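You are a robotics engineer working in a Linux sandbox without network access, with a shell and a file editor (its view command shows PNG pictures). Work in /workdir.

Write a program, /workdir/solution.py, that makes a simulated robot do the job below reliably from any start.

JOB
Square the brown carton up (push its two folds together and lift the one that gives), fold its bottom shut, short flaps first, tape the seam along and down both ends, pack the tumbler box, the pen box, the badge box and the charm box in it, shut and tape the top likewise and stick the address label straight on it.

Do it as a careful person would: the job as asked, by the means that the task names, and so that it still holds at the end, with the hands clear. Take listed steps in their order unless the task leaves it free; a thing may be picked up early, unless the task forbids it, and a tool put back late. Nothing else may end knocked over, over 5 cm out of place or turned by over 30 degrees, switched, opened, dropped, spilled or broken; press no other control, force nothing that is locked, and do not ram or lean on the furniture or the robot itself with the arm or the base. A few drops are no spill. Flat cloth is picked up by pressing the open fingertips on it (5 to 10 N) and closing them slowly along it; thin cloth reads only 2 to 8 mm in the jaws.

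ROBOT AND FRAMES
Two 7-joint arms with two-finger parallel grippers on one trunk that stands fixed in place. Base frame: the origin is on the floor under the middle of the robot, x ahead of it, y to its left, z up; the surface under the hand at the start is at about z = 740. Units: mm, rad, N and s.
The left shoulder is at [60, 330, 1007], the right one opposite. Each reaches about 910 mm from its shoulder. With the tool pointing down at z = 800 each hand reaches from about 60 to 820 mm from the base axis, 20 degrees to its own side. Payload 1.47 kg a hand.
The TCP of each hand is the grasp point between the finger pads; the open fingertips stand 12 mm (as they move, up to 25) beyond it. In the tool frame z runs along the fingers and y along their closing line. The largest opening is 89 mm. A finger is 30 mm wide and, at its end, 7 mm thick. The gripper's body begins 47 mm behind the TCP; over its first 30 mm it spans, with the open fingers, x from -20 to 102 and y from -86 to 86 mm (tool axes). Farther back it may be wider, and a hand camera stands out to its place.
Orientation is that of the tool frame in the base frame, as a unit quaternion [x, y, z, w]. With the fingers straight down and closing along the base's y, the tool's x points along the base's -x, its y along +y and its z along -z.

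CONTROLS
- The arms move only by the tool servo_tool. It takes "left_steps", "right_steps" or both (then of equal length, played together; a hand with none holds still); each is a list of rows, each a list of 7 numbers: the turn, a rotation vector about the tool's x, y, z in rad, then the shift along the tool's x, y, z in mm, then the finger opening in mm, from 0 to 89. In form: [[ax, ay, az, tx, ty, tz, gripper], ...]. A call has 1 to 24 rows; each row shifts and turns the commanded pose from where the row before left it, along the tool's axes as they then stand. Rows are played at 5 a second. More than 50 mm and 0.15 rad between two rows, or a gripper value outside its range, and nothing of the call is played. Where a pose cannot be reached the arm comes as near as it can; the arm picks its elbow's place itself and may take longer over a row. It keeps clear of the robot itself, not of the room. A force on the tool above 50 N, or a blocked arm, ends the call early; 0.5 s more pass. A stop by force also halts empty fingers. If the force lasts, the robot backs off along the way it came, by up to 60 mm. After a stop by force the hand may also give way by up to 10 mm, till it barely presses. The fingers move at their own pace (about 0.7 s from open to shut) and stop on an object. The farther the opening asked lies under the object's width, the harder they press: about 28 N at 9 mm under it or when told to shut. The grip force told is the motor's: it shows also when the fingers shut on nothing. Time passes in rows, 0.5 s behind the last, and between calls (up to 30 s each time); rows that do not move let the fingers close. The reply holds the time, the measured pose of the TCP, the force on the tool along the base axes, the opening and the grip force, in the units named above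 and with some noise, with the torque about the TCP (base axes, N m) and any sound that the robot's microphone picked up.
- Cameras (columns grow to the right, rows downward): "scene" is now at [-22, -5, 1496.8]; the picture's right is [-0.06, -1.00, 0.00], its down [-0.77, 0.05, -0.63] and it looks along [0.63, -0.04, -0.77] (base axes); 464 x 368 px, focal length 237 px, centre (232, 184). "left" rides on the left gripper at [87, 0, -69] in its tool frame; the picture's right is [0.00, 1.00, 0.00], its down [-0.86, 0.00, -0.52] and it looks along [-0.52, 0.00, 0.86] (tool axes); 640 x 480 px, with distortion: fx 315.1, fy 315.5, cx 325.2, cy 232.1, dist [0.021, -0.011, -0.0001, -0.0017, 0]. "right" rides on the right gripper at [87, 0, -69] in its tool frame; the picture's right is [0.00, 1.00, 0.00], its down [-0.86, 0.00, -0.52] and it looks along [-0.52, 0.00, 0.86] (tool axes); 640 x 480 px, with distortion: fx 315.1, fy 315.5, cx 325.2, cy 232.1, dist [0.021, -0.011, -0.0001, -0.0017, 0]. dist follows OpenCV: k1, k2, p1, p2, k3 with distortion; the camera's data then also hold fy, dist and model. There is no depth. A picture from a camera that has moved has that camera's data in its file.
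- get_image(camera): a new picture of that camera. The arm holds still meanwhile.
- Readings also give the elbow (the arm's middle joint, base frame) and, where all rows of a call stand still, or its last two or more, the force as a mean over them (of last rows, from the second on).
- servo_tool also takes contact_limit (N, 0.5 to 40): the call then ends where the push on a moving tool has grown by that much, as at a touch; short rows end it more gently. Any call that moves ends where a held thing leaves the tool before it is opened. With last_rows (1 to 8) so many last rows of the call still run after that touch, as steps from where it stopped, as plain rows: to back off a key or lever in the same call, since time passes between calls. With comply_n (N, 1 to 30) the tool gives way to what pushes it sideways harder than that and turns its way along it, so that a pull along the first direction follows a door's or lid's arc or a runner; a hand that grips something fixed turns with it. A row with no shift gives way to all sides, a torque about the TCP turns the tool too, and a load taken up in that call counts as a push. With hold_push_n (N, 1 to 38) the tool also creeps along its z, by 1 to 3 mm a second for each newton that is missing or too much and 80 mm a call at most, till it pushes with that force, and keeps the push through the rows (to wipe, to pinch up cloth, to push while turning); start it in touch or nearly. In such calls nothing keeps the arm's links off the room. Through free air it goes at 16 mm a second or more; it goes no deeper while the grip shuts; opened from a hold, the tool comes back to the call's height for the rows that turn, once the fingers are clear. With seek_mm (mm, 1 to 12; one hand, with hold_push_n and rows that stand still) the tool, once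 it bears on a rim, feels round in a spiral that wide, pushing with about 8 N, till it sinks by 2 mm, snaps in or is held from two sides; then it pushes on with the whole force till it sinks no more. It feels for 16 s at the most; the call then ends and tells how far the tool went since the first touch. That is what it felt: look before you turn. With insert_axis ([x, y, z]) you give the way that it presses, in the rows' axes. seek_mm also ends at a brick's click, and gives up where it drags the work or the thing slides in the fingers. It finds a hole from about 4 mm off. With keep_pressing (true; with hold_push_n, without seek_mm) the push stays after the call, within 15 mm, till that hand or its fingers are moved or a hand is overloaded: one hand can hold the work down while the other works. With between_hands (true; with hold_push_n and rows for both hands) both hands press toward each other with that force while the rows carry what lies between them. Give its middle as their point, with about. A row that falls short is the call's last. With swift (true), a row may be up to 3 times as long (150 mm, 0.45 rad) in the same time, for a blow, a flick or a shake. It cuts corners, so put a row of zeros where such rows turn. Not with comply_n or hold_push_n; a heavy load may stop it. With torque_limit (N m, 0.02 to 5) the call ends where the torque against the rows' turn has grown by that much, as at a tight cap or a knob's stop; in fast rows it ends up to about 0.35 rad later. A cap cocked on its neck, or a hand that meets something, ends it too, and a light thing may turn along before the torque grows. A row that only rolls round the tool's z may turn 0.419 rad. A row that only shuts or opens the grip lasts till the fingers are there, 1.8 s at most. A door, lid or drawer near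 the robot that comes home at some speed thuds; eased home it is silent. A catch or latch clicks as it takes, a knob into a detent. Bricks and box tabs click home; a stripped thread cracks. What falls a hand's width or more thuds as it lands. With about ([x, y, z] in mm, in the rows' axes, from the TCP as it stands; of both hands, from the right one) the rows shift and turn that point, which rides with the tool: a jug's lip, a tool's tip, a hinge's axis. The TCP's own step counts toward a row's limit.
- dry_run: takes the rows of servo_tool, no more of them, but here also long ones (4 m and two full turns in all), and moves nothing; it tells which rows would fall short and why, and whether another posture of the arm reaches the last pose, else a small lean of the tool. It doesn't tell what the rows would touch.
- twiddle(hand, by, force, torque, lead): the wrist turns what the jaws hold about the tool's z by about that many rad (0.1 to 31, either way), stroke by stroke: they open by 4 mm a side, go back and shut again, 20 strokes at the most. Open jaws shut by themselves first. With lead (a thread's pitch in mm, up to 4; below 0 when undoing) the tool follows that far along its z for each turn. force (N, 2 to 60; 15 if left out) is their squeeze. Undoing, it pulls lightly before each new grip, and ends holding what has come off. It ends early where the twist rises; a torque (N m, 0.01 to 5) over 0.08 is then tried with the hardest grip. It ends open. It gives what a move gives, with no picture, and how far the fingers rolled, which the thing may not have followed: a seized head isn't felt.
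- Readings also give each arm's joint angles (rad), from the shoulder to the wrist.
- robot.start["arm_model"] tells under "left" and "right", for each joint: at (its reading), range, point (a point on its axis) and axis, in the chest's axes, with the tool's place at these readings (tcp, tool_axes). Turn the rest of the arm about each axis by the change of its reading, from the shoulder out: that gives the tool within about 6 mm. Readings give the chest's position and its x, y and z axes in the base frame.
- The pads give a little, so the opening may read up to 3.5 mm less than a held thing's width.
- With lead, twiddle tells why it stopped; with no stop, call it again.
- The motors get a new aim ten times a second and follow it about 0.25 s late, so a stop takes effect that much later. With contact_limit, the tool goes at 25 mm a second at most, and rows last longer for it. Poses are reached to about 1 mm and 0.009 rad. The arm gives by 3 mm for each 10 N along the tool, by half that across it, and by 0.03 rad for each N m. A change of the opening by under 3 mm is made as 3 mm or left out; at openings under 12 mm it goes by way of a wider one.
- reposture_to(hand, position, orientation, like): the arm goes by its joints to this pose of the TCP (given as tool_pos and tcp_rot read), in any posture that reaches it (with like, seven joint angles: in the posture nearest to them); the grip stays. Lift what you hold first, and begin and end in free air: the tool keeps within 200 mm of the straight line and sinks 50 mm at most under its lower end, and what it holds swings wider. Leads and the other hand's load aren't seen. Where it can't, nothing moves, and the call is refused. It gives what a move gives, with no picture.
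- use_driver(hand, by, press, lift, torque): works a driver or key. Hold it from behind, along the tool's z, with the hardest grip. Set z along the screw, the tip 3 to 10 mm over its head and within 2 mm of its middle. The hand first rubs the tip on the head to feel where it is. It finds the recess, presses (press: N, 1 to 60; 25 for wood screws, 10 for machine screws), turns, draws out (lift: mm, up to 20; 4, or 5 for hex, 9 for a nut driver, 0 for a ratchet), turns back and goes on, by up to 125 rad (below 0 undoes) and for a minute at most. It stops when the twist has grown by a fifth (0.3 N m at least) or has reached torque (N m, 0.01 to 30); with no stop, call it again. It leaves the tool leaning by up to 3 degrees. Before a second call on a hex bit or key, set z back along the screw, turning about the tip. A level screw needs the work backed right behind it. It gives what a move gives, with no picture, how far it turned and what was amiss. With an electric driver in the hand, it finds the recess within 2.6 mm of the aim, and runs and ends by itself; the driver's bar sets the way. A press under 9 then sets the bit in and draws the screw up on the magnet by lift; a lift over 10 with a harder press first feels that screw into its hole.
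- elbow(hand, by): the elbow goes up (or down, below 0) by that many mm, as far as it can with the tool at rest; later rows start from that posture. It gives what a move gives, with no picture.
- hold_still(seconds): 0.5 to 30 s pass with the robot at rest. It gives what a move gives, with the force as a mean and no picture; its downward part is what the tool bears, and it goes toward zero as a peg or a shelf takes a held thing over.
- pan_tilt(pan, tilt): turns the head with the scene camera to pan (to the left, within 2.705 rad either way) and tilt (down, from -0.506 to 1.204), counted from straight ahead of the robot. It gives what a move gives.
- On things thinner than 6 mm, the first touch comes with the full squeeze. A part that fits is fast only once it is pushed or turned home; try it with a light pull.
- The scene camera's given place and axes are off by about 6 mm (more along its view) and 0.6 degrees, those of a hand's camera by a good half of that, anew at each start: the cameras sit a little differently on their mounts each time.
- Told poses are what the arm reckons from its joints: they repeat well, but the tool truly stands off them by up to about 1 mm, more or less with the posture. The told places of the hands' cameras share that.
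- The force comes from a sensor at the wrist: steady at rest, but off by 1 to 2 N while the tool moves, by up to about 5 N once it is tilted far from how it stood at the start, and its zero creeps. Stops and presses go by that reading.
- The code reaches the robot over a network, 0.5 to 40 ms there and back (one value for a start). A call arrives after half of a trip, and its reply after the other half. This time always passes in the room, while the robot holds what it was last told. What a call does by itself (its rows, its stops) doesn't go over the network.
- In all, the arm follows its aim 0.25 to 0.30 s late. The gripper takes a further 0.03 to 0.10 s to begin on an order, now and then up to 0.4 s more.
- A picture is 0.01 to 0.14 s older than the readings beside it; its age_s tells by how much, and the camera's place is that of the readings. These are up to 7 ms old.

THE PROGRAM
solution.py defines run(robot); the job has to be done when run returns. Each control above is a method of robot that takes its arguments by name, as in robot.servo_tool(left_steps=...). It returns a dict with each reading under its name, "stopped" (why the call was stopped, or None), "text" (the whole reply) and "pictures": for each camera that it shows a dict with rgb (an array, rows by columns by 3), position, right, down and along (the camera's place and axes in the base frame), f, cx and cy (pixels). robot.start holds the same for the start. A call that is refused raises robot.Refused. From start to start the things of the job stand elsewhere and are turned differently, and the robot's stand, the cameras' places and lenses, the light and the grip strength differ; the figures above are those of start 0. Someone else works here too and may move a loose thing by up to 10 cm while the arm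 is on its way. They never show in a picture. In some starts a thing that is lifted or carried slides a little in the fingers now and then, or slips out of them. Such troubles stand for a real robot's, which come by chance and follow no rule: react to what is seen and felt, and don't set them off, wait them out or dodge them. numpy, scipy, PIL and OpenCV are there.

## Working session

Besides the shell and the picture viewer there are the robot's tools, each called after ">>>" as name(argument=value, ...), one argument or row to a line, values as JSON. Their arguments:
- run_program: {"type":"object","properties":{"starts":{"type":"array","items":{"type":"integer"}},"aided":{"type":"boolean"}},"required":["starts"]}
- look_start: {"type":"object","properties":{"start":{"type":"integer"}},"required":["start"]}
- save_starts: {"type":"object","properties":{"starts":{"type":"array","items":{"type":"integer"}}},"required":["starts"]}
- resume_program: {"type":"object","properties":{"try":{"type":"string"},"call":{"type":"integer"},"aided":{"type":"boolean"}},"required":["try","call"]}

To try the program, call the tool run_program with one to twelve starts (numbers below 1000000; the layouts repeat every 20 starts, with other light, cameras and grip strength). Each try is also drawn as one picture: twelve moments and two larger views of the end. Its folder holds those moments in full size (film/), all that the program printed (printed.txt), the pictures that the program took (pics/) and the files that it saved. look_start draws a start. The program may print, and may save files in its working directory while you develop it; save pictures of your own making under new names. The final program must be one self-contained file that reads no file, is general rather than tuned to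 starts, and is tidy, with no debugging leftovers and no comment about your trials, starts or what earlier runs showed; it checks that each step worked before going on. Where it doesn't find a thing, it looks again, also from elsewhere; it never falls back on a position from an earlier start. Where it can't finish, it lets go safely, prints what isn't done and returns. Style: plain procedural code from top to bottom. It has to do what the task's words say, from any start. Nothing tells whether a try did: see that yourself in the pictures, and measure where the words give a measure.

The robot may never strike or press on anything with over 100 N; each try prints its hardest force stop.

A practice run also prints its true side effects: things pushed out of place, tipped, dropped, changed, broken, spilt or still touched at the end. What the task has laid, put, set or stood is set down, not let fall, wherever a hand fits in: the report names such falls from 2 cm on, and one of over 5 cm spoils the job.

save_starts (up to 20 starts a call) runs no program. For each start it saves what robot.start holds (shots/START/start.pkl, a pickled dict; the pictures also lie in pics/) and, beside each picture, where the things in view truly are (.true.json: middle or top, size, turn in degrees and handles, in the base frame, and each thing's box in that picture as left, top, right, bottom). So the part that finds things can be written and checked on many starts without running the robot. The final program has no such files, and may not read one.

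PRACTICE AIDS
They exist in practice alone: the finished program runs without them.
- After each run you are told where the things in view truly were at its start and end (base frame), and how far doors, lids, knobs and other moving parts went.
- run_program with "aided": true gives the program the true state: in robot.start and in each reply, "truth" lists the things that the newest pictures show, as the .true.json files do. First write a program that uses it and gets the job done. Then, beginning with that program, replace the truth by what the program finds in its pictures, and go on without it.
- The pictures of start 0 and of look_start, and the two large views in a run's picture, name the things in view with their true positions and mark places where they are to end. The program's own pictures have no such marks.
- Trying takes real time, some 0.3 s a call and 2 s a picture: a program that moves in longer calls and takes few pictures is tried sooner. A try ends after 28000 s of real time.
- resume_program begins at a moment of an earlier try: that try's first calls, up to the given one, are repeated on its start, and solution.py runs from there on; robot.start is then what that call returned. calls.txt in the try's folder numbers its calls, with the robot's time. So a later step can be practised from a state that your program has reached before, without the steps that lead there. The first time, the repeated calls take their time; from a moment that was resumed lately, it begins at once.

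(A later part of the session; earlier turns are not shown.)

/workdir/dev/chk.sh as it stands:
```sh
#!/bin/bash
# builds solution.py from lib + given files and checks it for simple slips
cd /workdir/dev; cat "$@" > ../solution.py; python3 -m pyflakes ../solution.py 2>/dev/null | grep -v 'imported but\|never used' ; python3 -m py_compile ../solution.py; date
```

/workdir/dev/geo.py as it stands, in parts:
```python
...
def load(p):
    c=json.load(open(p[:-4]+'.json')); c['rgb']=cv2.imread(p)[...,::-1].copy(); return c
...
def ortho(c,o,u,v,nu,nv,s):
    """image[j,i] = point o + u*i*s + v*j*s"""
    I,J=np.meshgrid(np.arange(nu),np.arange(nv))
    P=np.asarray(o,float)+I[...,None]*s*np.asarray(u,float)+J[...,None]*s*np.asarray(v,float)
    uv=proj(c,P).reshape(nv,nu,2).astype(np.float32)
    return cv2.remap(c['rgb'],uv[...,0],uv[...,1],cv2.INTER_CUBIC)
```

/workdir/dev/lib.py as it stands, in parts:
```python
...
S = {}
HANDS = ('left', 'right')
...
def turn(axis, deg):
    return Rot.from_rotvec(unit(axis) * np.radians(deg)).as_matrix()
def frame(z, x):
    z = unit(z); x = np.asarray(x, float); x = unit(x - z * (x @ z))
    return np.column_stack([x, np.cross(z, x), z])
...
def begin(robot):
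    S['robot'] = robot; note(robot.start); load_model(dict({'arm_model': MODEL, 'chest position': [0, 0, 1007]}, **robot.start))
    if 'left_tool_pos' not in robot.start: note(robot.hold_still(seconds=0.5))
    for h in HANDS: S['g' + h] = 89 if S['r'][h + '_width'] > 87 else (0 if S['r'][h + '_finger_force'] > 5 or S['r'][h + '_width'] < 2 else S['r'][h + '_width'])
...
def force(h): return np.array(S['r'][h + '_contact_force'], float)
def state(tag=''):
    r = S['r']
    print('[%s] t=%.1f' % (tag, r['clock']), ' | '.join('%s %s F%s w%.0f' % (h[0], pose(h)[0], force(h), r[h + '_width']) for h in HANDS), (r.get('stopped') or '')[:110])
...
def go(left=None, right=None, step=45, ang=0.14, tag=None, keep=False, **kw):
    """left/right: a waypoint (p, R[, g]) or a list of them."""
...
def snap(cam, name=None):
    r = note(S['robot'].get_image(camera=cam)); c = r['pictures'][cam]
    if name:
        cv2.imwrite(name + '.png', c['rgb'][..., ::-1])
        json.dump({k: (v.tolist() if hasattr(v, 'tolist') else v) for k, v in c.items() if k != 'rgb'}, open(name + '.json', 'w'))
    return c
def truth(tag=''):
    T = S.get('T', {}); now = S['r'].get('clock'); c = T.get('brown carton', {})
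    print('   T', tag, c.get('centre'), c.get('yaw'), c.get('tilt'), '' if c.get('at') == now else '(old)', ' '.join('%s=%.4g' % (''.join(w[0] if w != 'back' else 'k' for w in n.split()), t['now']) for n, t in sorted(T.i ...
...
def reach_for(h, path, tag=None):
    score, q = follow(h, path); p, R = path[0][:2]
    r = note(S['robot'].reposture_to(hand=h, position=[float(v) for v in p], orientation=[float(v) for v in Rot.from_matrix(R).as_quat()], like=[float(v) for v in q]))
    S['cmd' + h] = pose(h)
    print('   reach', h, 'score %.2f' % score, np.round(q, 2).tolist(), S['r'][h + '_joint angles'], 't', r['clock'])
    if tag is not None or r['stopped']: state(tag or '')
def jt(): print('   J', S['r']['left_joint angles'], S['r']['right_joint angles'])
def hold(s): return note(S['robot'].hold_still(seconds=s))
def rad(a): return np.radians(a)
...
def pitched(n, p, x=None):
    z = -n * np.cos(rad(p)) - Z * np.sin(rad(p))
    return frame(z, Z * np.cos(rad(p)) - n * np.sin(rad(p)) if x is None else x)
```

>>> resume_program(
  try="014_start0",
  call=71,
  aided=true,
)

```text
start 0: the program ran to its end; ended at 170 s after 31 calls; force stops 0; side effects: none; picture: runs/015_start0/film.png
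truly, at the start (base frame, mm): brown carton middle [440.0, -160.0, 742.0], turned -90.0 degrees; tumbler box middle [538.0, 242.0, 768.0], turned -148.0 degrees; brown carton inside top [395.0, -160.0, 828.0], turned -90.0 degrees; pen box middle [388.0, 87.0, 752.0], turned -77.0 degrees; badge box middle [618.0, -77.0, 755.0], turned 21.0 degrees; charm box middle [511.0, 8.0, 752.0], turned 122.0 degrees; address label middle [650.0, 75.0, 830.0], turned -90.0 degrees; brown carton back bottom flap middle [346.0, -330.0, 752.0], turned to 0.0 degrees (shut 90.0, open 0.0); brown carton back wall middle [440.0, -330.0, 752.0], turned to 178.0 degrees (shut 90.0, open 0.0); brown carton front bottom flap middle [346.0, -160.0, 742.0], turned to 0.0 degrees (shut 90.0, open 0.0); brown carton left bottom flap middle [350.0, -125.0, 749.0], turned to 0.0 degrees (shut 90.0, open 0.0); brown carton left wall middle [440.0, -125.0, 749.0], turned to 2.0 degrees (shut 90.0, open 0.0); brown carton back top flap middle [534.0, -330.0, 752.0], turned to 0.0 degrees (shut 90.0, open 0.0); brown carton front top flap middle [534.0, -160.0, 742.0], turned to 0.0 degrees (shut 90.0, open 0.0); brown carton left top flap middle [530.0, -125.0, 749.0], turned to 0.0 degrees (shut 90.0, open 0.0); label block middle [650.0, 75.0, 785.0], turned -90.0 degrees
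truly, at the end (base frame, mm): brown carton middle [366.0, -320.0, 876.0], turned -95.0 degrees; tumbler box middle [538.0, 242.0, 768.0], turned -148.0 degrees; brown carton inside top [453.0, -328.0, 921.0], turned -95.0 degrees; pen box middle [388.0, 87.0, 752.0], turned -77.0 degrees; badge box middle [618.0, -77.0, 755.0], turned 21.0 degrees; charm box middle [511.0, 8.0, 752.0], turned 122.0 degrees; address label middle [650.0, 75.0, 830.0], turned -90.0 degrees; brown carton front bottom flap middle [366.0, -320.0, 970.0], turned to -0.0 degrees (shut 90.0, open 0.0); brown carton left bottom flap middle [460.0, -238.0, 958.0], turned to 37.1 degrees (shut 90.0, open 0.0); brown carton left wall middle [464.0, -212.0, 876.0], turned to 86.2 degrees (shut 90.0, open 0.0); brown carton right bottom flap middle [445.0, -424.0, 953.0], turned to 46.6 degrees (shut 90.0, open 0.0); brown carton right wall middle [440.0, -455.0, 876.0], turned to 86.2 degrees (shut 90.0, open 0.0); brown carton back bottom flap middle [539.0, -347.0, 970.0], turned to -1.4 degrees (shut 90.0, open 0.0); brown carton left top flap middle [464.0, -212.0, 787.0], turned to -0.0 degrees (shut 90.0, open 0.0); brown carton front top flap middle [366.0, -320.0, 783.0], turned to -0.3 degrees (shut 90.0, open 0.0); brown carton back wall middle [538.0, -347.0, 876.0], turned to 93.8 degrees (shut 90.0, open 0.0)
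truly, parts that move: brown carton back bottom flap turns from 90 (shut) to 0 (open) degrees: 0 at the start, -11.5 to 0 on the way, -1.4 at the end; brown carton back wall turns from 90 (shut) to 0 (open) degrees: 178 at the start, 48.6 to 178 on the way, 93.8 at the end; brown carton front bottom flap turns from 90 (shut) to 0 (open) degrees: 0 at the start, -7.1 to 0 on the way, -0 at the end; brown carton left bottom flap turns from 90 (shut) to 0 (open) degrees: 0 at the start, 0 to 65.1 on the way, 37.1 at the end; brown carton left wall turns from 90 (shut) to 0 (open) degrees: 2 at the start, 2 to 131.4 on the way, 86.2 at the end; brown carton back top flap turns from 90 (shut) to 0 (open) degrees: 0 at the start, -0.9 to 1.8 on the way, 1.8 at the end; brown carton front top flap turns from 90 (shut) to 0 (open) degrees: 0 at the start, -0.3 to 1.8 on the way, -0.3 at the end; brown carton left top flap turns from 90 (shut) to 0 (open) degrees: 0 at the start, 0 to 0 on the way, -0 at the end
6 -0.2] w0 | r [ 310.4 -333.5 1019.5] F[-1.1 -0.2 -0.3] w0 
   T  [337.0, -316.0, 877.0] -98.0 90  kbf=-1.4 ktf=0.2 kw=92.7 fbf=-0.2 ftf=0.6 lbf=37.1 ltf=-0 lw=87.3 rbf=46.7 rtf=-0 rw=87.3
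   short right [-0.4 -0.9 20.6] 0.4 [-0.209, -1.707, 0.162, 3.115, 0.319, 0.993, 1.349] 83]
[long 5] t=163.9 l [ 439.6 -131.  1018.5] F[ 0.1 -0.6 -0.2] w0 | r [ 315.1 -333.6 1020.7] F[-1.2 -0.3 -0.1] w0 
   T  [341.0, -317.0, 877.0] -97.0 90  kbf=-1.4 ktf=0.2 kw=93.8 fbf=-0.1 ftf=0.6 lbf=37.1 ltf=-0 lw=86.2 rbf=46.6 rtf=-0 rw=86.2
   short right [ 0.2 -0.4 20.5] 0.5 [-0.211, -1.62, 0.169, 3.086, 0.326, 0.958, 1.344] 83]
[long 10] t=164.7 l [ 439.7 -131.  1018.5] F[ 0.  -0.6 -0.3] w0 | r [ 321.3 -333.2 1020.9] F[-0.8 -0.3  0.1] w0 
   T  [347.0, -317.0, 876.0] -97.0 90  kbf=-1.4 ktf=0.4 kw=93.8 fbf=-0.1 ftf=0.6 lbf=37.1 ltf=-0 lw=86.2 rbf=46.6 rtf=-0 rw=86.2
   short right [-0.2 -0.9 20.5] 0.5 [-0.215, -1.548, 0.173, 3.063, 0.328, 0.934, 1.339] 83]
[long 15] t=165.4 l [ 439.6 -130.9 1018.5] F[ 0.  -0.4 -0.1] w0 | r [ 326.5 -333.8 1020.7] F[-0.8 -0.2  0.2] w0 
   T  [352.0, -319.0, 876.0] -96.0 90  kbf=-1.4 ktf=0.5 kw=93.8 fbf=-0.1 ftf=0.6 lbf=37.1 ltf=-0 lw=86.2 rbf=46.6 rtf=-0 rw=86.2
   short right [ 0.5 -0.  20. ] 0.7 [-0.218, -1.473, 0.18, 3.037, 0.332, 0.911, 1.337] 83]
[long 20] t=166.4 l [ 439.8 -130.9 1018.5] F[ 0.  -0.7 -0.2] w0 | r [ 332.8 -333.  1019.5] F[-0.7 -0.7  0.2] w0 
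   T  [357.0, -319.0, 876.0] -96.0 90  kbf=-1.4 ktf=0.6 kw=93.8 fbf=-0.1 ftf=0.6 lbf=37.1 ltf=-0 lw=86.2 rbf=46.6 rtf=-0 rw=86.2
   short right [ 0.3 -0.6 20. ] 0.3 [-0.223, -1.412, 0.187, 3.016, 0.333, 0.89, 1.333] 83]
[long 25] t=167.2 l [ 439.6 -131.  1018.5] F[ 0.1 -0.3 -0.1] w0 | r [ 338.  -333.6 1018.3] F[-0.8 -0.5  0. ] w0 
   T  [362.0, -320.0, 876.0] -95.0 90  kbf=-1.4 ktf=0.7 kw=93.8 fbf=-0.1 ftf=0.6 lbf=37.1 ltf=-0 lw=86.2 rbf=46.6 rtf=-0 rw=86.2
   short right [ 0.2 -0.9 21.7] 0.3 [-0.229, -1.354, 0.188, 2.991, 0.333, 0.878, 1.33] 83]
[long 30] t=168.0 l [ 439.6 -130.9 1018.5] F[-0.1 -0.3 -0.1] w0 | r [ 343.2 -334.  1018.3] F[-1.4  0.1  2.3] w0 
   T  [366.0, -320.0, 876.0] -95.0 90  kbf=-1.4 ktf=1.8 kw=93.8 fbf=-0 ftf=-0.3 lbf=37.1 ltf=-0 lw=86.2 rbf=46.6 rtf=-0 rw=86.2
   short right [ 0.2 -0.8 19.6] 0.1 [-0.218, -1.96, 0.134, 3.156, 0.288, 1.176, 1.368] 83]
[off] t=169.6 l [ 439.7 -130.9 1018.5] F[ 0.  -0.3 -0.2] w0 | r [ 290.1 -333.  1019. ] F[-0.8 -0.6  0. ] w0 
   T  [366.0, -320.0, 876.0] -95.0 90  kbf=-1.4 kw=93.8 fbf=-0 ftf=-0.3 lbf=37.1 ltf=-0 lw=86.2 rbf=46.6 rw=86.2
```

```bash
cd /workdir; cut -c1-220 runs/015_start0/printed.txt | head -40
```

```text
[begin] t=117.5 l [ 439.8 -139.   884.4] F[ 0.  -1.  -0.2] w45 | r [ 439.1 -529.2  884.6] F[-0.2  0.  -0.3] w45 
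   J [0.316, 0.525, 0.202, 1.716, -1.861, -0.841, 1.122] [1.171, -1.094, -1.613, 1.772, -0.094, 1.695, -1.791]
[fold 10] t=121.7 l [ 439.1 -193.   992.2] F[ 0.5  1.5 -0.2] w0 | r [ 404.  -475.2  992.1] F[-0.5 -2.3 -0.9] w0 
   T  [337.0, -311.0, 877.0] -91.0 90  kbf=0 ktf=0.1 kw=104.1 fbf=0 ftf=1.2 lbf=6.5 ltf=-0 lw=75.9 rbf=6.5 rtf=-0 rw=75.9
[fold 30] t=122.7 l [ 439.1 -214.3  990.2] F[1.  5.4 1.3] w0 | r [ 404.6 -454.8  989. ] F[-0.6 -6.1  0.4] w0 
   T  [339.0, -306.0, 876.0] -95.0 90  kbf=-4.5 ktf=0.2 kw=104.7 fbf=-4.1 ftf=1.8 lbf=23.2 ltf=-0 lw=75.3 rbf=24.5 rtf=-0 rw=75.3
[fold 50] t=123.6 l [ 439.7 -232.   982.2] F[1.  5.5 3.3] w0 | r [ 404.8 -437.   981.4] F[ 0.2 -4.7  4.3] w0 
   T  [338.0, -308.0, 876.0] -97.0 90  kbf=-7 ktf=0.1 kw=100.8 fbf=-6.7 ftf=1.4 lbf=40.8 ltf=-0 lw=79.2 rbf=41.6 rtf=-0 rw=79.2
[fold 70] t=125.1 l [ 442.1 -239.1  976.5] F[ 7.5  6.3 11.1] w0 | r [ 404.3 -426.2  973.5] F[-6.3 -5.4 13.9] w0 
   T  [339.0, -309.0, 876.0] -98.0 90  kbf=-8.9 ktf=-0.9 kw=98 fbf=-6.9 ftf=0.2 lbf=51.3 ltf=-0 lw=82 rbf=56.8 rtf=-0 rw=82
[fold 90] t=125.8 l [ 441.8 -239.3  976.2] F[8.3 6.2 9.8] w0 | r [ 405.  -422.8  970.6] F[-8.  -5.7 22. ] w0 
   T  [339.0, -309.0, 876.0] -98.0 90  kbf=-11.5 ktf=-0.9 kw=98 fbf=-7.1 ftf=0.2 lbf=51.8 ltf=-0 lw=82 rbf=62 rtf=-0 rw=82
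   J [0.983, 1.141, -0.965, 0.527, -1.681, -1.286, 2.056] [0.967, -0.881, -1.304, 2.251, -0.197, 1.312, -1.639]
   short left [-1.6 13.4 10.7] 5.8 [1.196, 0.82, -0.923, 1.45, -1.393, -1.232, 1.34] 83]
   short right [-0.1 -6.   5.1] 2.8 [1.058, -1.016, -1.468, 2.056, -0.079, 1.496, -1.721] 83]
[back] t=127.8 l [ 436.5 -201.6 1000.3] F[-0.2 -0.2  0. ] w0 | r [ 403.8 -460.   994.7] F[-0.6 -0.3 -0.3] w0 
   T  [335.0, -318.0, 876.0] -96.0 90  kbf=-1.5 ktf=-0.2 kw=95.2 fbf=-1.5 ftf=0.4 lbf=24.5 ltf=-0 lw=84.8 rbf=29.5 rtf=-0 rw=84.8
   T after 3 s [335.0, -318.0, 876.0] -96.0 90  kbf=-1.5 ktf=-0.2 kw=95.2 fbf=-1.5 ftf=0.4 lbf=24.5 ltf=-0 lw=84.8 rbf=29.5 rtf=-0 rw=84.8
[112] t=133.5 l [ 436.2 -242.6  973.8] F[1.6 0.5 9.5] w0 | r [ 406.4 -418.3  964.4] F[-2.7 -1.8 23.2] w0 
   T  [335.0, -317.0, 876.0] -97.0 90  kbf=-7.7 ktf=0.2 kw=94.3 fbf=-2.9 ftf=0 lbf=58.5 ltf=-0 lw=85.7 rbf=73.1 rtf=-0 rw=85.7
   short left [-2.2 23.  23. ] 12.0 [1.215, 0.815, -0.939, 1.504, -1.311, -1.255, 1.278] 83]
   short right [  0.1 -10.   12.8] 6.5 [1.056, -1.018, -1.461, 2.066, -0.061, 1.491, -1.717] 83]
[back] t=135.6 l [ 435.7 -202.7 1007.8] F[ 0.1 -0.8 -0.4] w0 | r [ 404.2 -453.3  997.6] F[-0.4 -0.3 -0.4] w0 
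   T  [335.0, -315.0, 876.0] -97.0 90  kbf=-1.5 ktf=-0 kw=94.1 fbf=-1.5 ftf=0.4 lbf=27.4 ltf=-0 lw=85.9 rbf=35.9 rtf=-0 rw=85.9
[112] t=137.8 l [ 435.5 -243.5  970.9] F[ 1.1 -0.6  6.1] w0 | r [ 405.9 -416.6  960.5] F[-0.3  1.  15.1] w0 
   T  [337.0, -317.0, 876.0] -98.0 90  kbf=-3.8 ktf=0.4 kw=92.9 fbf=-1.5 ftf=0.1 lbf=64 ltf=-0 lw=87.1 rbf=78.7 rtf=-0 rw=87.1
[hold] t=141.3 l [ 435.5 -243.7  970.5] F[ 1.  -0.7  6.1] w0 | r [ 405.9 -416.5  960.1] F[-0.2  1.2 14.3] w0 
[hold] t=144.8 l [ 435.5 -243.8  970.5] F[ 1.1 -1.   5.8] w0 | r [ 405.7 -416.4  959.7] F[-0.2  1.3 13.5] w0 
[hold] t=148.4 l [ 435.5 -243.8  970.4] F[ 1.1 -0.9  5.8] w0 | r [ 405.6 -416.4  959.4] F[-0.3  1.2 12.8] w0 
   short left [-2.  23.3 23.1] 12.2 [1.201, 0.801, -0.911, 1.506, -1.33, -1.237, 1.272] 83]
   short right [ 0.4 -9.1 13.1] 6.1 [1.049, -0.998, -1.461, 2.073, -0.047, 1.482, -1.73] 83]
[back] t=150.5 l [ 435.9 -202.4 1007.9] F[-0.1 -0.3 -0.2] w0 | r [ 404.5 -452.4  997.9] F[-0.6  0.1 -0.3] w0 
   T  [337.0, -317.0, 876.0] -98.0 90  kbf=-1.4 ktf=0.2 kw=92.6 fbf=-1.4 ftf=0.6 lbf=37.1 ltf=-0 lw=87.4 rbf=46.7 rtf=-0 rw=87.4
   T after 3 s [337.0, -317.0, 876.0] -98.0 90  kbf=-1.4 ktf=0.2 kw=92.6 fbf=-1.4 ftf=0.6 lbf=37.1 ltf=-0 lw=87.4 rbf=46.7 rtf=-0 rw=87.4
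   short right [-0.5 -0.6 20.4] 0.5 [-0.225, -2.019, 0.108, 3.149, 0.265, 1.25, 1.37] 83]
[long] t=162.0 l [ 439.6 -131.1 1018.5] F[ 0.2 -0.6 -0.1] w0 | r [ 279.4 -332.6 1019.8] F[-0.8 -0.3  0. ] w0 
   J [1.189, 0.702, -0.986, 1.593, -1.518, -1.316, 1.278] [-0.225, -2.019, 0.108, 3.149, 0.265, 1.25, 1.37]
   short right [ 0.5 -0.9 20.1] 0.6 [-0.204, -1.787, 0.161, 3.14, 0.316, 1.025, 1.356] 83]
[long 0] t=163.2 l [ 439.7 -130.9 1018.5] F[ 0.2 -0.6 -0.2] w0 | r [ 310.4 -333.5 1019.5] F[-1.1 -0.2 -0.3] w0 
   T  [337.0, -316.0, 877.0] -98.0 90  kbf=-1.4 ktf=0.2 kw=92.7 fbf=-0.2 ftf=0.6 lbf=37.1 ltf=-0 lw=87.3 rbf=46.7 rtf=-0 rw=87.3
```

View /workdir/runs/015_start0/film.png

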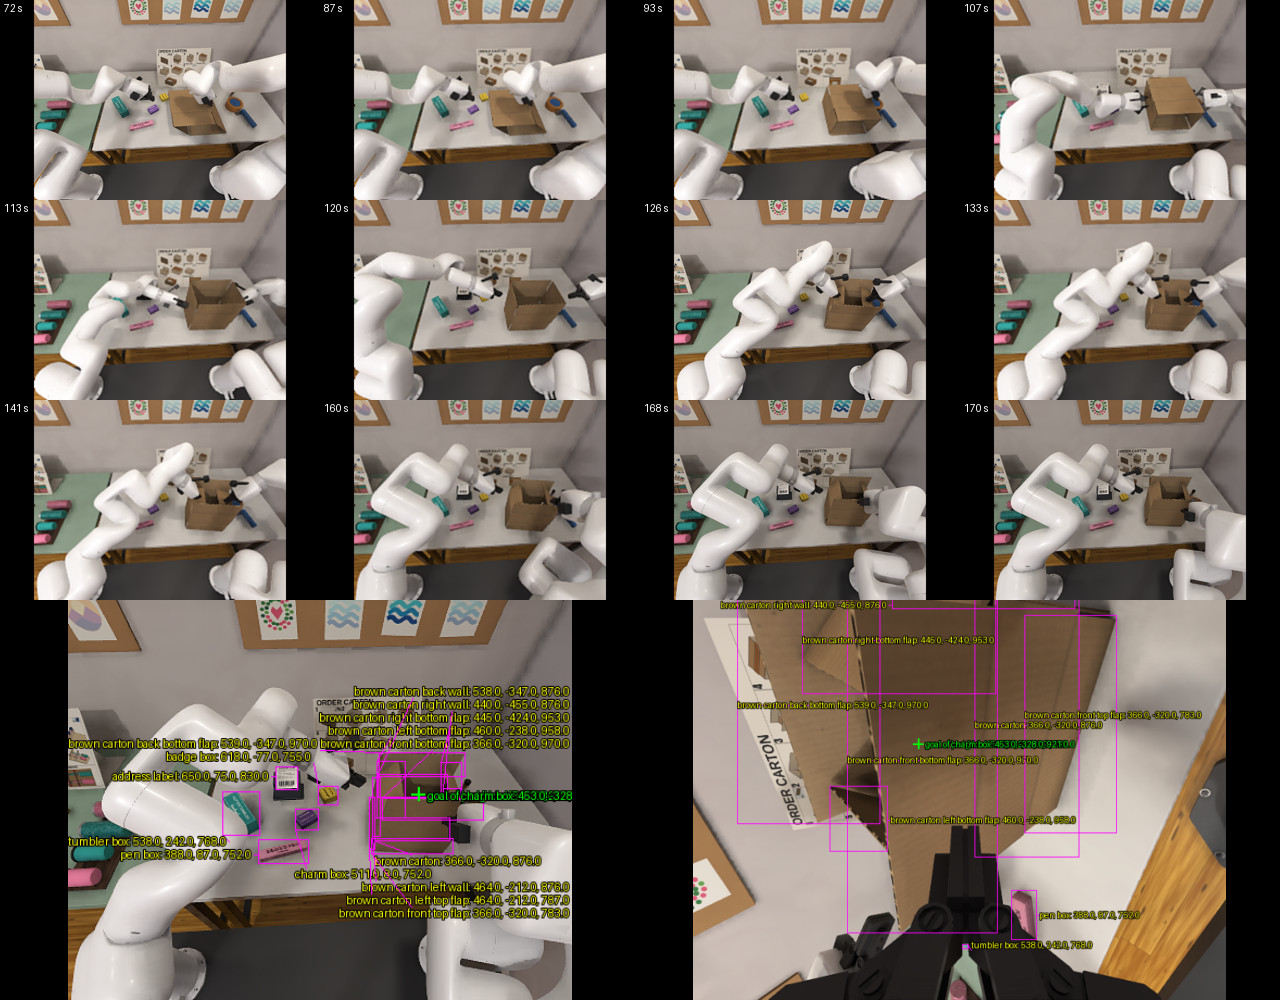

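```bash
cd /workdir/dev; cat > maps.py <<'EOF'
import json,glob,pickle,numpy as np,cv2,sys
from geo import *
ims=[]
for s in range(20):
    c=load(f'/workdir/shots/{s}/pics/000_scene.png')
    sc=3.0
    im=ortho(c,[1100,600,740],[0,-1,0],[-1,0,0],int(1550/sc),int(950/sc),sc)[...,::-1].copy()
    def px(x,y): return (int((600-y)/sc),int((1100-x)/sc))
    T={}
    for f in glob.glob(f'/workdir/shots/{s}/pics/*.true.json'):
        for t in json.load(open(f))['things']: T[t['name']]=t
    for n,t in T.items():
        if 'size' in t and 'centre' in t and n!='address label':
            a=np.radians(t['yaw']); u=np.array([np.cos(a),np.sin(a)]); v=np.array([-u[1],u[0]]); cc=np.array(t['centre'][:2]); L,W=t['size'][0]/2,t['size'][1]/2
            if n=='brown carton': cc=cc+85*u; L,W=205,136
            cv2.polylines(im,[np.array([px(*(cc+i*L*u+j*W*v)) for i,j in((1,1),(1,-1),(-1,-1),(-1,1))])],True,(0,255,255),1)
    for x in (300,500,700):
        for y in (300,0,-300,-600): cv2.drawMarker(im,px(x,y),(0,0,255),0,7)
    cv2.putText(im,str(s),(4,20),0,0.7,(0,0,255),2); ims.append(im)
cv2.imwrite('/workdir/tmp/a.png',np.vstack([np.hstack(ims[i:i+4]) for i in range(0,20,4)]))
EOF
python3 maps.py
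```

```text
(no output)
```

View /workdir/tmp/a.png

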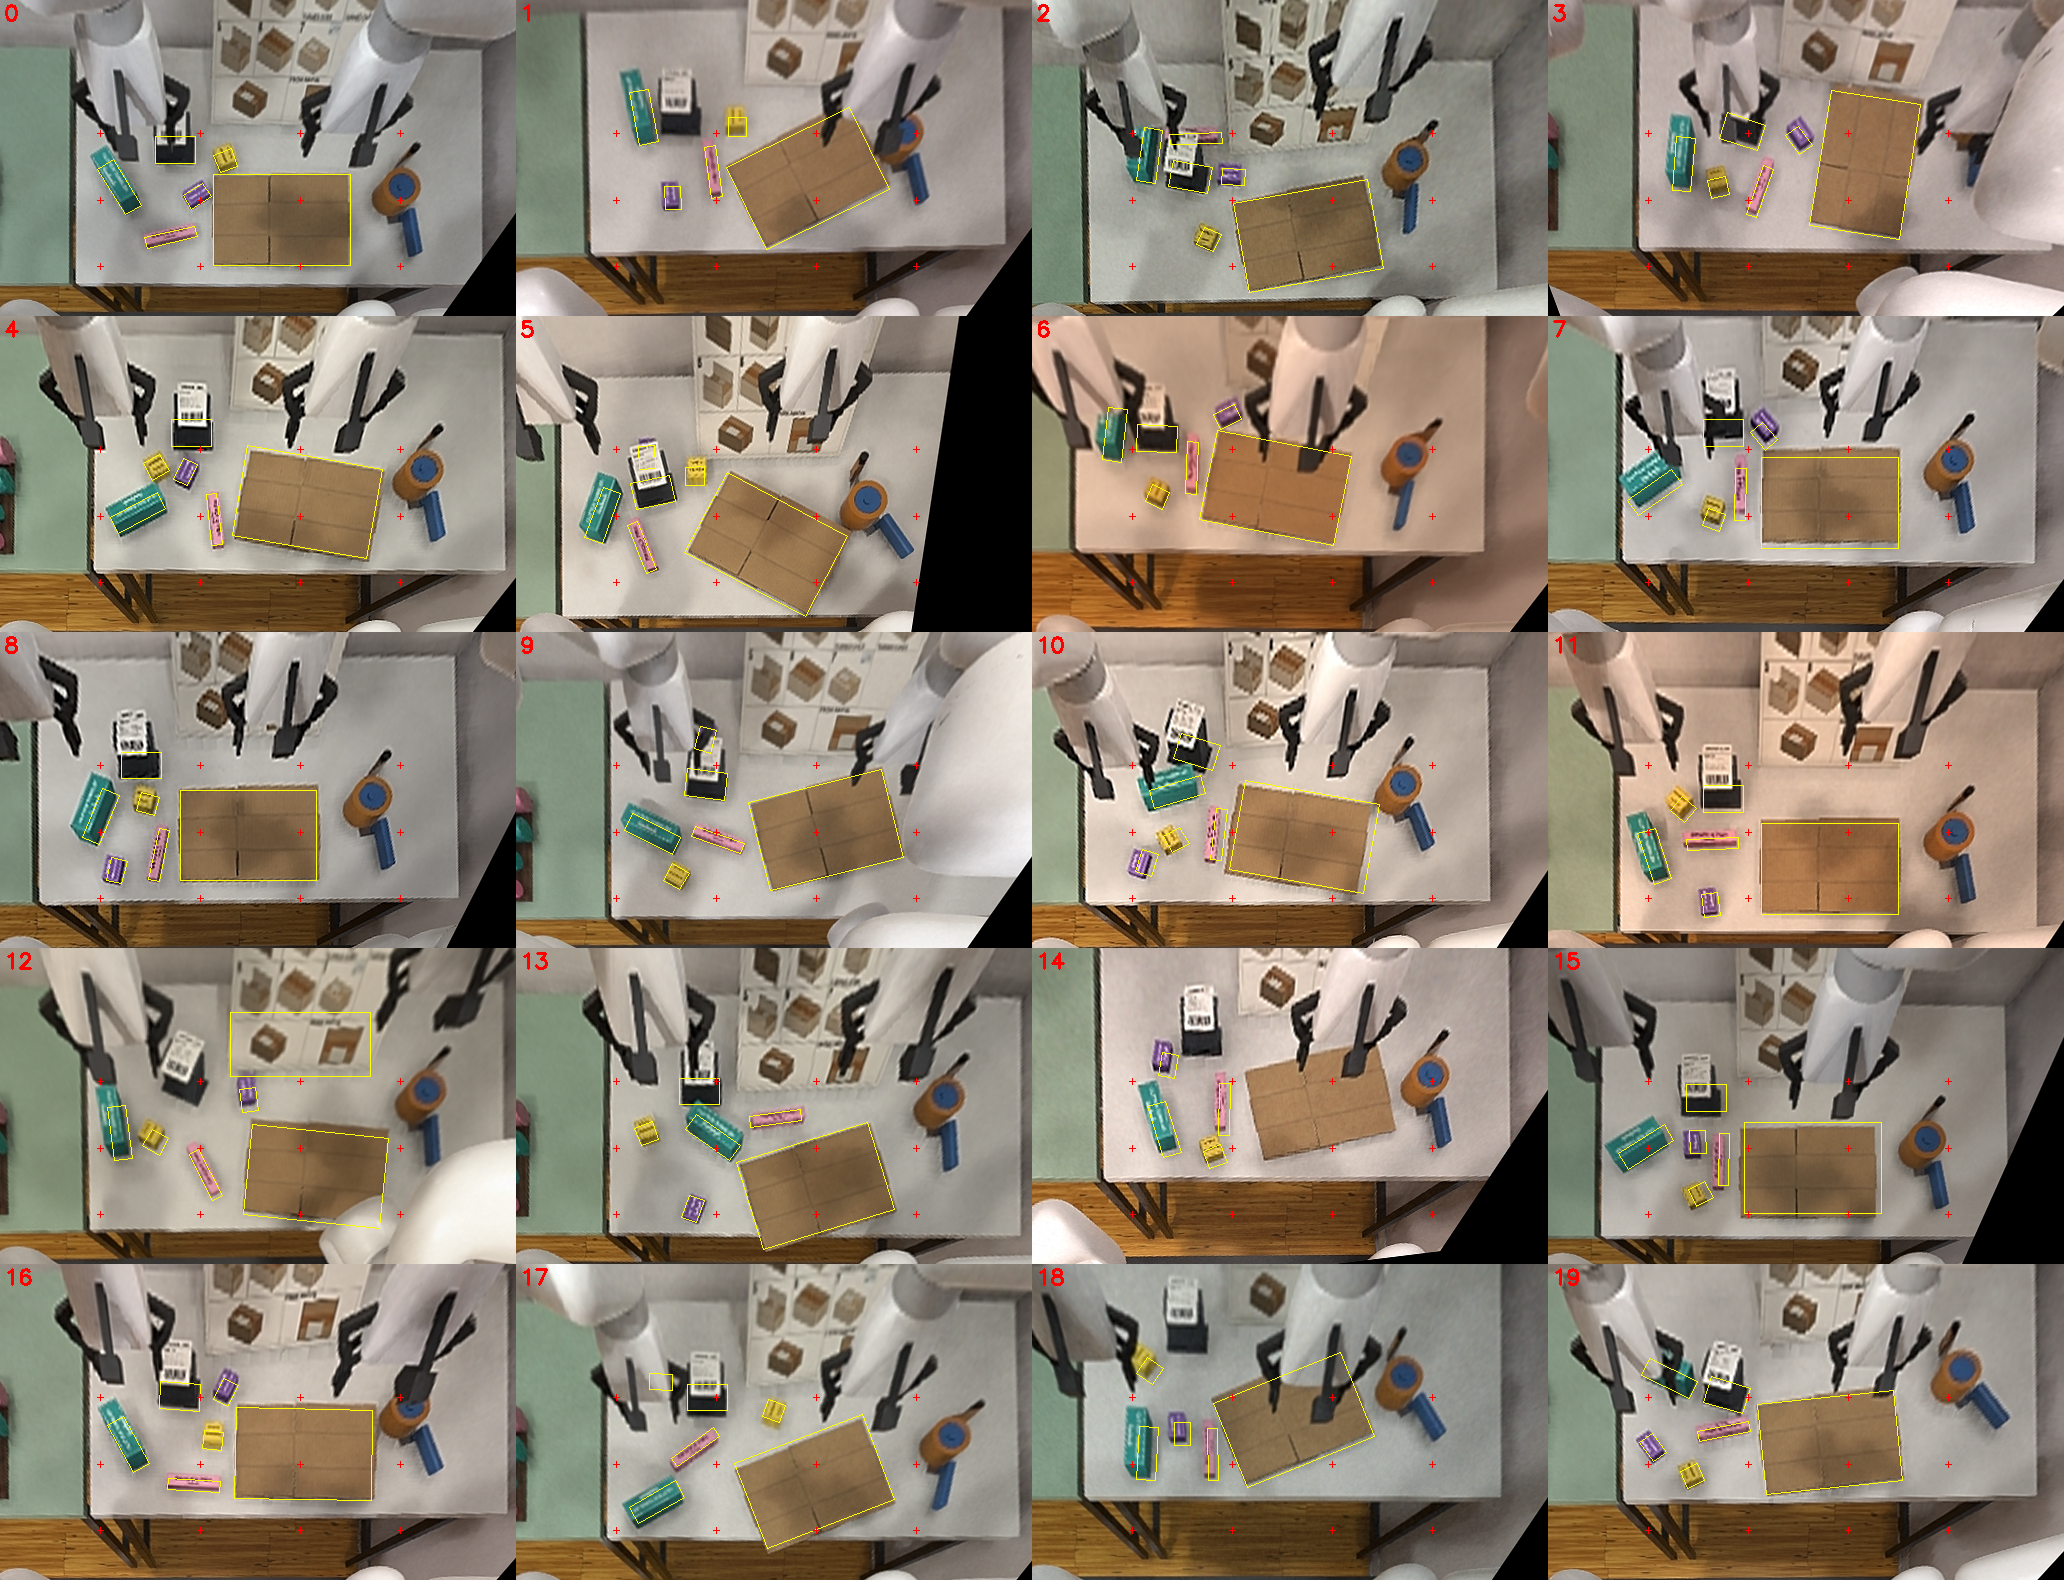

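```bash
cd /workdir/dev; tail -29 ../runs/014_start0/calls.txt | tr '\n' ';'; cat >> lib.py <<'EOF'
def squeeze_pose(c, e, side, roll, pitch, half, g=45):
    f = np.cross(e, Z); up = np.cos(rad(roll)) * Z + np.sin(rad(roll)) * f
    a = rad(pitch); z = -side * e * np.cos(a) - up * np.sin(a)
    R = frame(z, up)
    return c + side * e * half - 22.5 * z - 12 * R[:, 0] * np.sign(pitch), R, g
def tip_len(g): return np.interp(g, [0, 30, 45, 60, 75, 89], [25, 24.3, 23, 21, 17.5, 12])
def tip_pose(point, m, R, g=0):
    """The fingertips touch a face, their middle over point; m is the face's outward normal."""
    return np.asarray(point, float) + m * (15 * abs(m @ R[:, 0]) + (7 + g / 2) * abs(m @ R[:, 1])) - tip_len(g) * R[:, 2], R, g
def flap_pose(H, n, th, r, R, gap=0, g=0):
    d = np.cos(rad(th)) * Z - np.sin(rad(th)) * n; m = np.cos(rad(th)) * n + np.sin(rad(th)) * Z
    return tip_pose(H + r * d + (1.75 + gap) * m, m, R, g)
def two(ws, **kw): return go(left=[w['left'] for w in ws], right=[w['right'] for w in ws], **dict(dict(keep=True), **kw))
def carton():
    T = S['T']; c = (np.array(T['left wall']['centre']) + T['right wall']['centre']) / 2
    return c, turn(Z, T['brown carton']['yaw'] + 90) @ Y
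EOF
cat > e12.py <<'EOF'
def run(robot):
    begin(robot); state('begin')
    P = lambda c, roll, half: dict(left=squeeze_pose(c, Y, 1, roll, 25, half), right=squeeze_pose(c, Y, -1, roll, 25, half))
    for h in HANDS: S['cmd' + h] = P(np.array([440, -334, 910.]), 60, 115)[h][:2]; S['g' + h] = 45
    c2 = np.array([505, -240, 876.])
    two([P(c2 + 34 * Z, 60, 115)], step=20, tag='carried'); truth()
    two([P(c2 + 4 * Z, 60, 115), P(c2, 60, 118)], step=8, tag='down'); truth()
    two([P(c2, 60, 126)], step=3, tag='let go')
    two([P(c2 + 10 * Z, 60, 170)], step=20, tag='away'); snap('scene'); truth()
    c, e = carton(); f = np.cross(e, Z); print(c, e)
    def short(side, th, gap=0, r=55):
        n = side * e; return flap_pose(c + 121.7 * n + 47 * Z, n, th, r, pitched(n, np.interp(th, [0, 90, 135], [30, 50, 62])), gap, 50)
    def both(ths, gap=0, **kw): return two([dict(left=short(1, t, gap), right=short(-1, t, gap)) for t in ths], **kw)
    both([0], 50); jt()
    both([0], 5)
    for t in (10, 30, 50, 70, 90, 110):
        both([t - 10, t], step=12, tag='fold %d' % t); truth()
        if np.linalg.norm(force('right')) > 15: return
    jt(); snap('scene', 's0')
    hold(12); state('held'); truth()
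    both([100, 90, 80, 70, 60, 50], 3, step=12, tag='back'); truth()
    both([40], 100); snap('scene', 's1'); snap('left', 'l1'); truth()
    c, e = carton(); f = np.cross(e, Z); print(c, e)
    def long(side, th, gap=0, r=55, s=0):
        n = side * f
        R = frame(-Z - 0.3 * n + side * 0.4 * e, X)
        return flap_pose(c + 86.7 * n + 50.7 * Z + s * e, n, th, r, R, gap)
    for h, side in (('left', -1), ('right', 1)):
        p, R, g = long(side, 0, 25)
        reach_for(h, [(p + 70 * Z, R)] + [long(side, t) for t in (0, 45, 90)])
    def both(ths, gap=0, **kw): return two([dict(left=long(-1, t, gap), right=long(1, t, gap)) for t in ths], **kw)
    both([0], 25, tag='long'); jt()
    for t in (0, 5, 10, 15, 20, 25, 30, 40, 50, 60, 70, 80, 90):
        both([t], step=12, tag='long %d' % t); truth()
        if np.linalg.norm(force('right')) > 18: break
    snap('scene', 's2'); snap('left', 'l2'); snap('right', 'r2')
EOF
./chk.sh lib.py e12.py
```

```text
46 77.0 s hold_still;47 87.5 s hold_still;48 89.0 s servo_tool;49 90.3 s servo_tool;50 91.5 s servo_tool;51 92.7 s servo_tool;52 93.7 s servo_tool;53 93.7 s get_image;54 96.7 s reposture_to;55 100.5 s reposture_to;56 101.5 s servo_tool;57 101.5 s get_image;58 102.7 s servo_tool;59 103.5 s servo_tool;60 104.2 s servo_tool;61 105.0 s servo_tool;62 105.0 s get_image;63 106.6 s servo_tool;64 110.7 s servo_tool;65 110.8 s get_image;66 112.1 s servo_tool;67 112.9 s servo_tool;68 113.6 s servo_tool;69 114.4 s servo_tool;70 116.3 s servo_tool;71 117.5 s servo_tool;72 117.5 s get_image;73 117.5 s get_image;74 117.6 s get_image;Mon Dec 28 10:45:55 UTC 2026
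```

>>> resume_program(
  try="014_start0",
  call=64,
  aided=true,
)

```text
start 0: the program ran to its end; ended at 152 s after 30 calls; force stops 0; side effects: oc carton back bottom is still touched; oc carton front bottom is still touched; picture: runs/016_start0/film.png
truly, at the start (base frame, mm): brown carton middle [440.0, -160.0, 742.0], turned -90.0 degrees; tumbler box middle [538.0, 242.0, 768.0], turned -148.0 degrees; brown carton inside top [395.0, -160.0, 828.0], turned -90.0 degrees; pen box middle [388.0, 87.0, 752.0], turned -77.0 degrees; badge box middle [618.0, -77.0, 755.0], turned 21.0 degrees; charm box middle [511.0, 8.0, 752.0], turned 122.0 degrees; address label middle [650.0, 75.0, 830.0], turned -90.0 degrees; brown carton back bottom flap middle [346.0, -330.0, 752.0], turned to 0.0 degrees (shut 90.0, open 0.0); brown carton back wall middle [440.0, -330.0, 752.0], turned to 178.0 degrees (shut 90.0, open 0.0); brown carton front bottom flap middle [346.0, -160.0, 742.0], turned to 0.0 degrees (shut 90.0, open 0.0); brown carton left bottom flap middle [350.0, -125.0, 749.0], turned to 0.0 degrees (shut 90.0, open 0.0); brown carton left wall middle [440.0, -125.0, 749.0], turned to 2.0 degrees (shut 90.0, open 0.0); brown carton back top flap middle [534.0, -330.0, 752.0], turned to 0.0 degrees (shut 90.0, open 0.0); brown carton front top flap middle [534.0, -160.0, 742.0], turned to 0.0 degrees (shut 90.0, open 0.0); brown carton left top flap middle [530.0, -125.0, 749.0], turned to 0.0 degrees (shut 90.0, open 0.0); label block middle [650.0, 75.0, 785.0], turned -90.0 degrees
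truly, at the end (base frame, mm): brown carton middle [397.0, -248.0, 876.0], turned -88.0 degrees; tumbler box middle [538.0, 242.0, 768.0], turned -148.0 degrees; brown carton inside top [482.0, -245.0, 924.0], turned -88.0 degrees; pen box middle [388.0, 87.0, 752.0], turned -77.0 degrees; badge box middle [618.0, -77.0, 755.0], turned 21.0 degrees; charm box middle [511.0, 8.0, 752.0], turned 122.0 degrees; address label middle [650.0, 75.0, 830.0], turned -90.0 degrees; brown carton front bottom flap middle [397.0, -248.0, 970.0], turned to 5.4 degrees (shut 90.0, open 0.0); brown carton back bottom flap middle [563.0, -243.0, 976.0], turned to 5.4 degrees (shut 90.0, open 0.0); brown carton back wall middle [570.0, -243.0, 882.0], turned to 90.1 degrees (shut 90.0, open 0.0); brown carton left bottom flap middle [478.0, -162.0, 945.0], turned to 64.0 degrees (shut 90.0, open 0.0); brown carton right bottom flap middle [484.0, -328.0, 945.0], turned to 64.0 degrees (shut 90.0, open 0.0); brown carton left wall middle [480.0, -124.0, 879.0], turned to 89.9 degrees (shut 90.0, open 0.0); brown carton right wall middle [487.0, -367.0, 879.0], turned to 89.9 degrees (shut 90.0, open 0.0); brown carton back top flap middle [573.0, -242.0, 789.0], turned to 0.4 degrees (shut 90.0, open 0.0); brown carton front top flap middle [400.0, -248.0, 783.0], turned to 1.0 degrees (shut 90.0, open 0.0)
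truly, parts that move: brown carton back bottom flap turns from 90 (shut) to 0 (open) degrees: 0 at the start, 0 to 5.4 on the way, 5.4 at the end; brown carton back wall turns from 90 (shut) to 0 (open) degrees: 178 at the start, 48.6 to 178 on the way, 90.1 at the end; brown carton front bottom flap turns from 90 (shut) to 0 (open) degrees: 0 at the start, 0 to 5.4 on the way, 5.4 at the end; brown carton left bottom flap turns from 90 (shut) to 0 (open) degrees: 0 at the start, 0 to 107.2 on the way, 64 at the end; brown carton left wall turns from 90 (shut) to 0 (open) degrees: 2 at the start, 2 to 131.4 on the way, 89.9 at the end; brown carton back top flap turns from 90 (shut) to 0 (open) degrees: 0 at the start, 0 to 0.7 on the way, 0.4 at the end; brown carton front top flap turns from 90 (shut) to 0 (open) degrees: 0 at the start, 0 to 1.9 on the way, 1 at the end; brown carton left top flap turns from 90 (shut) to 0 (open) degrees: 0 at the start, 0 to 0 on the way, -0 at the end
l [ 484.4 -162.2  939.2] F[ 0.4 -1.2  3.4] w50 | r [ 485.6 -318.   938.4] F[-0.2 -1.4  4.5] w50 
   T  [399.0, -241.0, 876.0] -90.0 90  kbf=0 ktf=0.4 kw=89.7 fbf=0 lbf=106.8 ltf=-0 lw=90.3 rbf=106.7 rtf=-0 rw=90.3
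   J [0.777, 0.984, -0.353, 0.75, -2.283, -1.166, 1.948] [1.395, -0.764, -1.463, 2.238, -0.173, 1.028, -1.499]
[held] t=137.8 l [ 484.5 -162.1  938.9] F[-0.3 -0.4  3.6] w50 | r [ 485.6 -317.9  938.1] F[ 0.1 -1.4  3.6] w50 
   T  [399.0, -241.0, 876.0] -90.0 90  kbf=0 ktf=0.4 kw=89.7 fbf=0 lbf=107.2 ltf=-0 lw=90.3 rbf=107.1 rtf=-0 rw=90.3
[back] t=139.5 l [ 484.7 -138.6  978.7] F[ 0.  -0.3 -0.1] w50 | r [ 484.8 -340.7  978.1] F[-0.3 -0.4 -0.2] w50 
   T  [399.0, -241.0, 876.0] -90.0 90  kbf=0 kw=89.8 fbf=0 ftf=1.3 lbf=64 ltf=-0 lw=90.2 rbf=64 rtf=-0 rw=90.2
   T  [399.0, -241.0, 876.0] -90.0 90  kbf=0 kw=89.8 fbf=0 lbf=64 ltf=-0 lw=90.2 rbf=64 rtf=-0 rw=90.2
[ 485.5 -241.   876. ] [0. 1. 0.]
   reach left score 0.35 [1.01, 0.19, 0.11, 1.67, -0.15, 0.83, 1.25] [0.967, 0.187, 0.164, 1.677, -0.159, 0.829, 1.255] t 143.8
   reach right score 0.29 [0.04, 0.65, -0.14, 0.84, 0.46, 1.94, -0.03] [0.049, 0.653, -0.159, 0.838, 0.468, 1.948, -0.035] t 146.3
[long] t=147.8 l [ 351.  -232.4 1004.3] F[-0.1 -0.6  0. ] w0 | r [ 619.6 -249.3 1004.9] F[-0.1  0.  -0.1] w0 
   J [0.965, 0.232, 0.159, 1.813, -0.19, 0.656, 1.29] [0.091, 0.574, -0.171, 1.161, 0.443, 1.717, -0.122]
[long 0] t=149.0 l [ 375.8 -232.1 1004.3] F[-0.5 -0.7 -0.4] w0 | r [ 594.7 -250.3 1004.7] F[ 0.  -0.1  0.1] w0 
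   T  [399.0, -241.0, 876.0] -90.0 90  kbf=0 ktf=0.4 kw=89.9 fbf=0.1 ftf=1.3 lbf=64 lw=90.1 rbf=63.9 rw=90.1
[long 5] t=149.7 l [ 378.8 -232.6 1004.5] F[-2.7 -0.3  0. ] w0 | r [ 590.1 -249.8 1005.5] F[2.2 0.  0. ] w0 
   T  [398.0, -241.0, 877.0] -90.0 90  kbf=3.7 ktf=0.4 kw=89.9 fbf=3.7 ftf=1.3 lbf=64 lw=90.1 rbf=63.9 rw=90.1
[long 10] t=150.5 l [ 380.3 -233.9 1004.7] F[-8.4 -0.1  0. ] w0 | r [ 587.7 -250.3 1007.6] F[ 7.8 -0.1 -0.7] w0 
   T  [399.0, -243.0, 877.0] -89.0 89  kbf=5.3 ktf=0.4 kw=90.1 fbf=5.3 ftf=1.3 lbf=64 lw=89.9 rbf=63.9 rw=89.9
[long 15] t=151.2 l [ 378.5 -236.7 1004.4] F[-16.1   0.    0. ] w0 | r [ 584.7 -251.3 1009.3] F[15.7 -0.1 -0.3] w0 
   T  [398.0, -246.0, 876.0] -89.0 88  kbf=5.3 ktf=0.4 kw=90.1 fbf=5.3 ftf=1 lbf=64 lw=89.9 rbf=64 rw=89.9
[long 20] t=152.0 l [ 376.6 -238.9 1004.7] F[-24.2   0.4  -0.1] w0 | r [ 582.1 -251.8 1010.7] F[24.   0.   0.4] w0 
   T  [397.0, -248.0, 876.0] -88.0 88  kbf=5.4 ktf=0.4 kw=90.1 fbf=5.4 ftf=1 lbf=64 lw=89.9 rbf=64 rw=89.9
```

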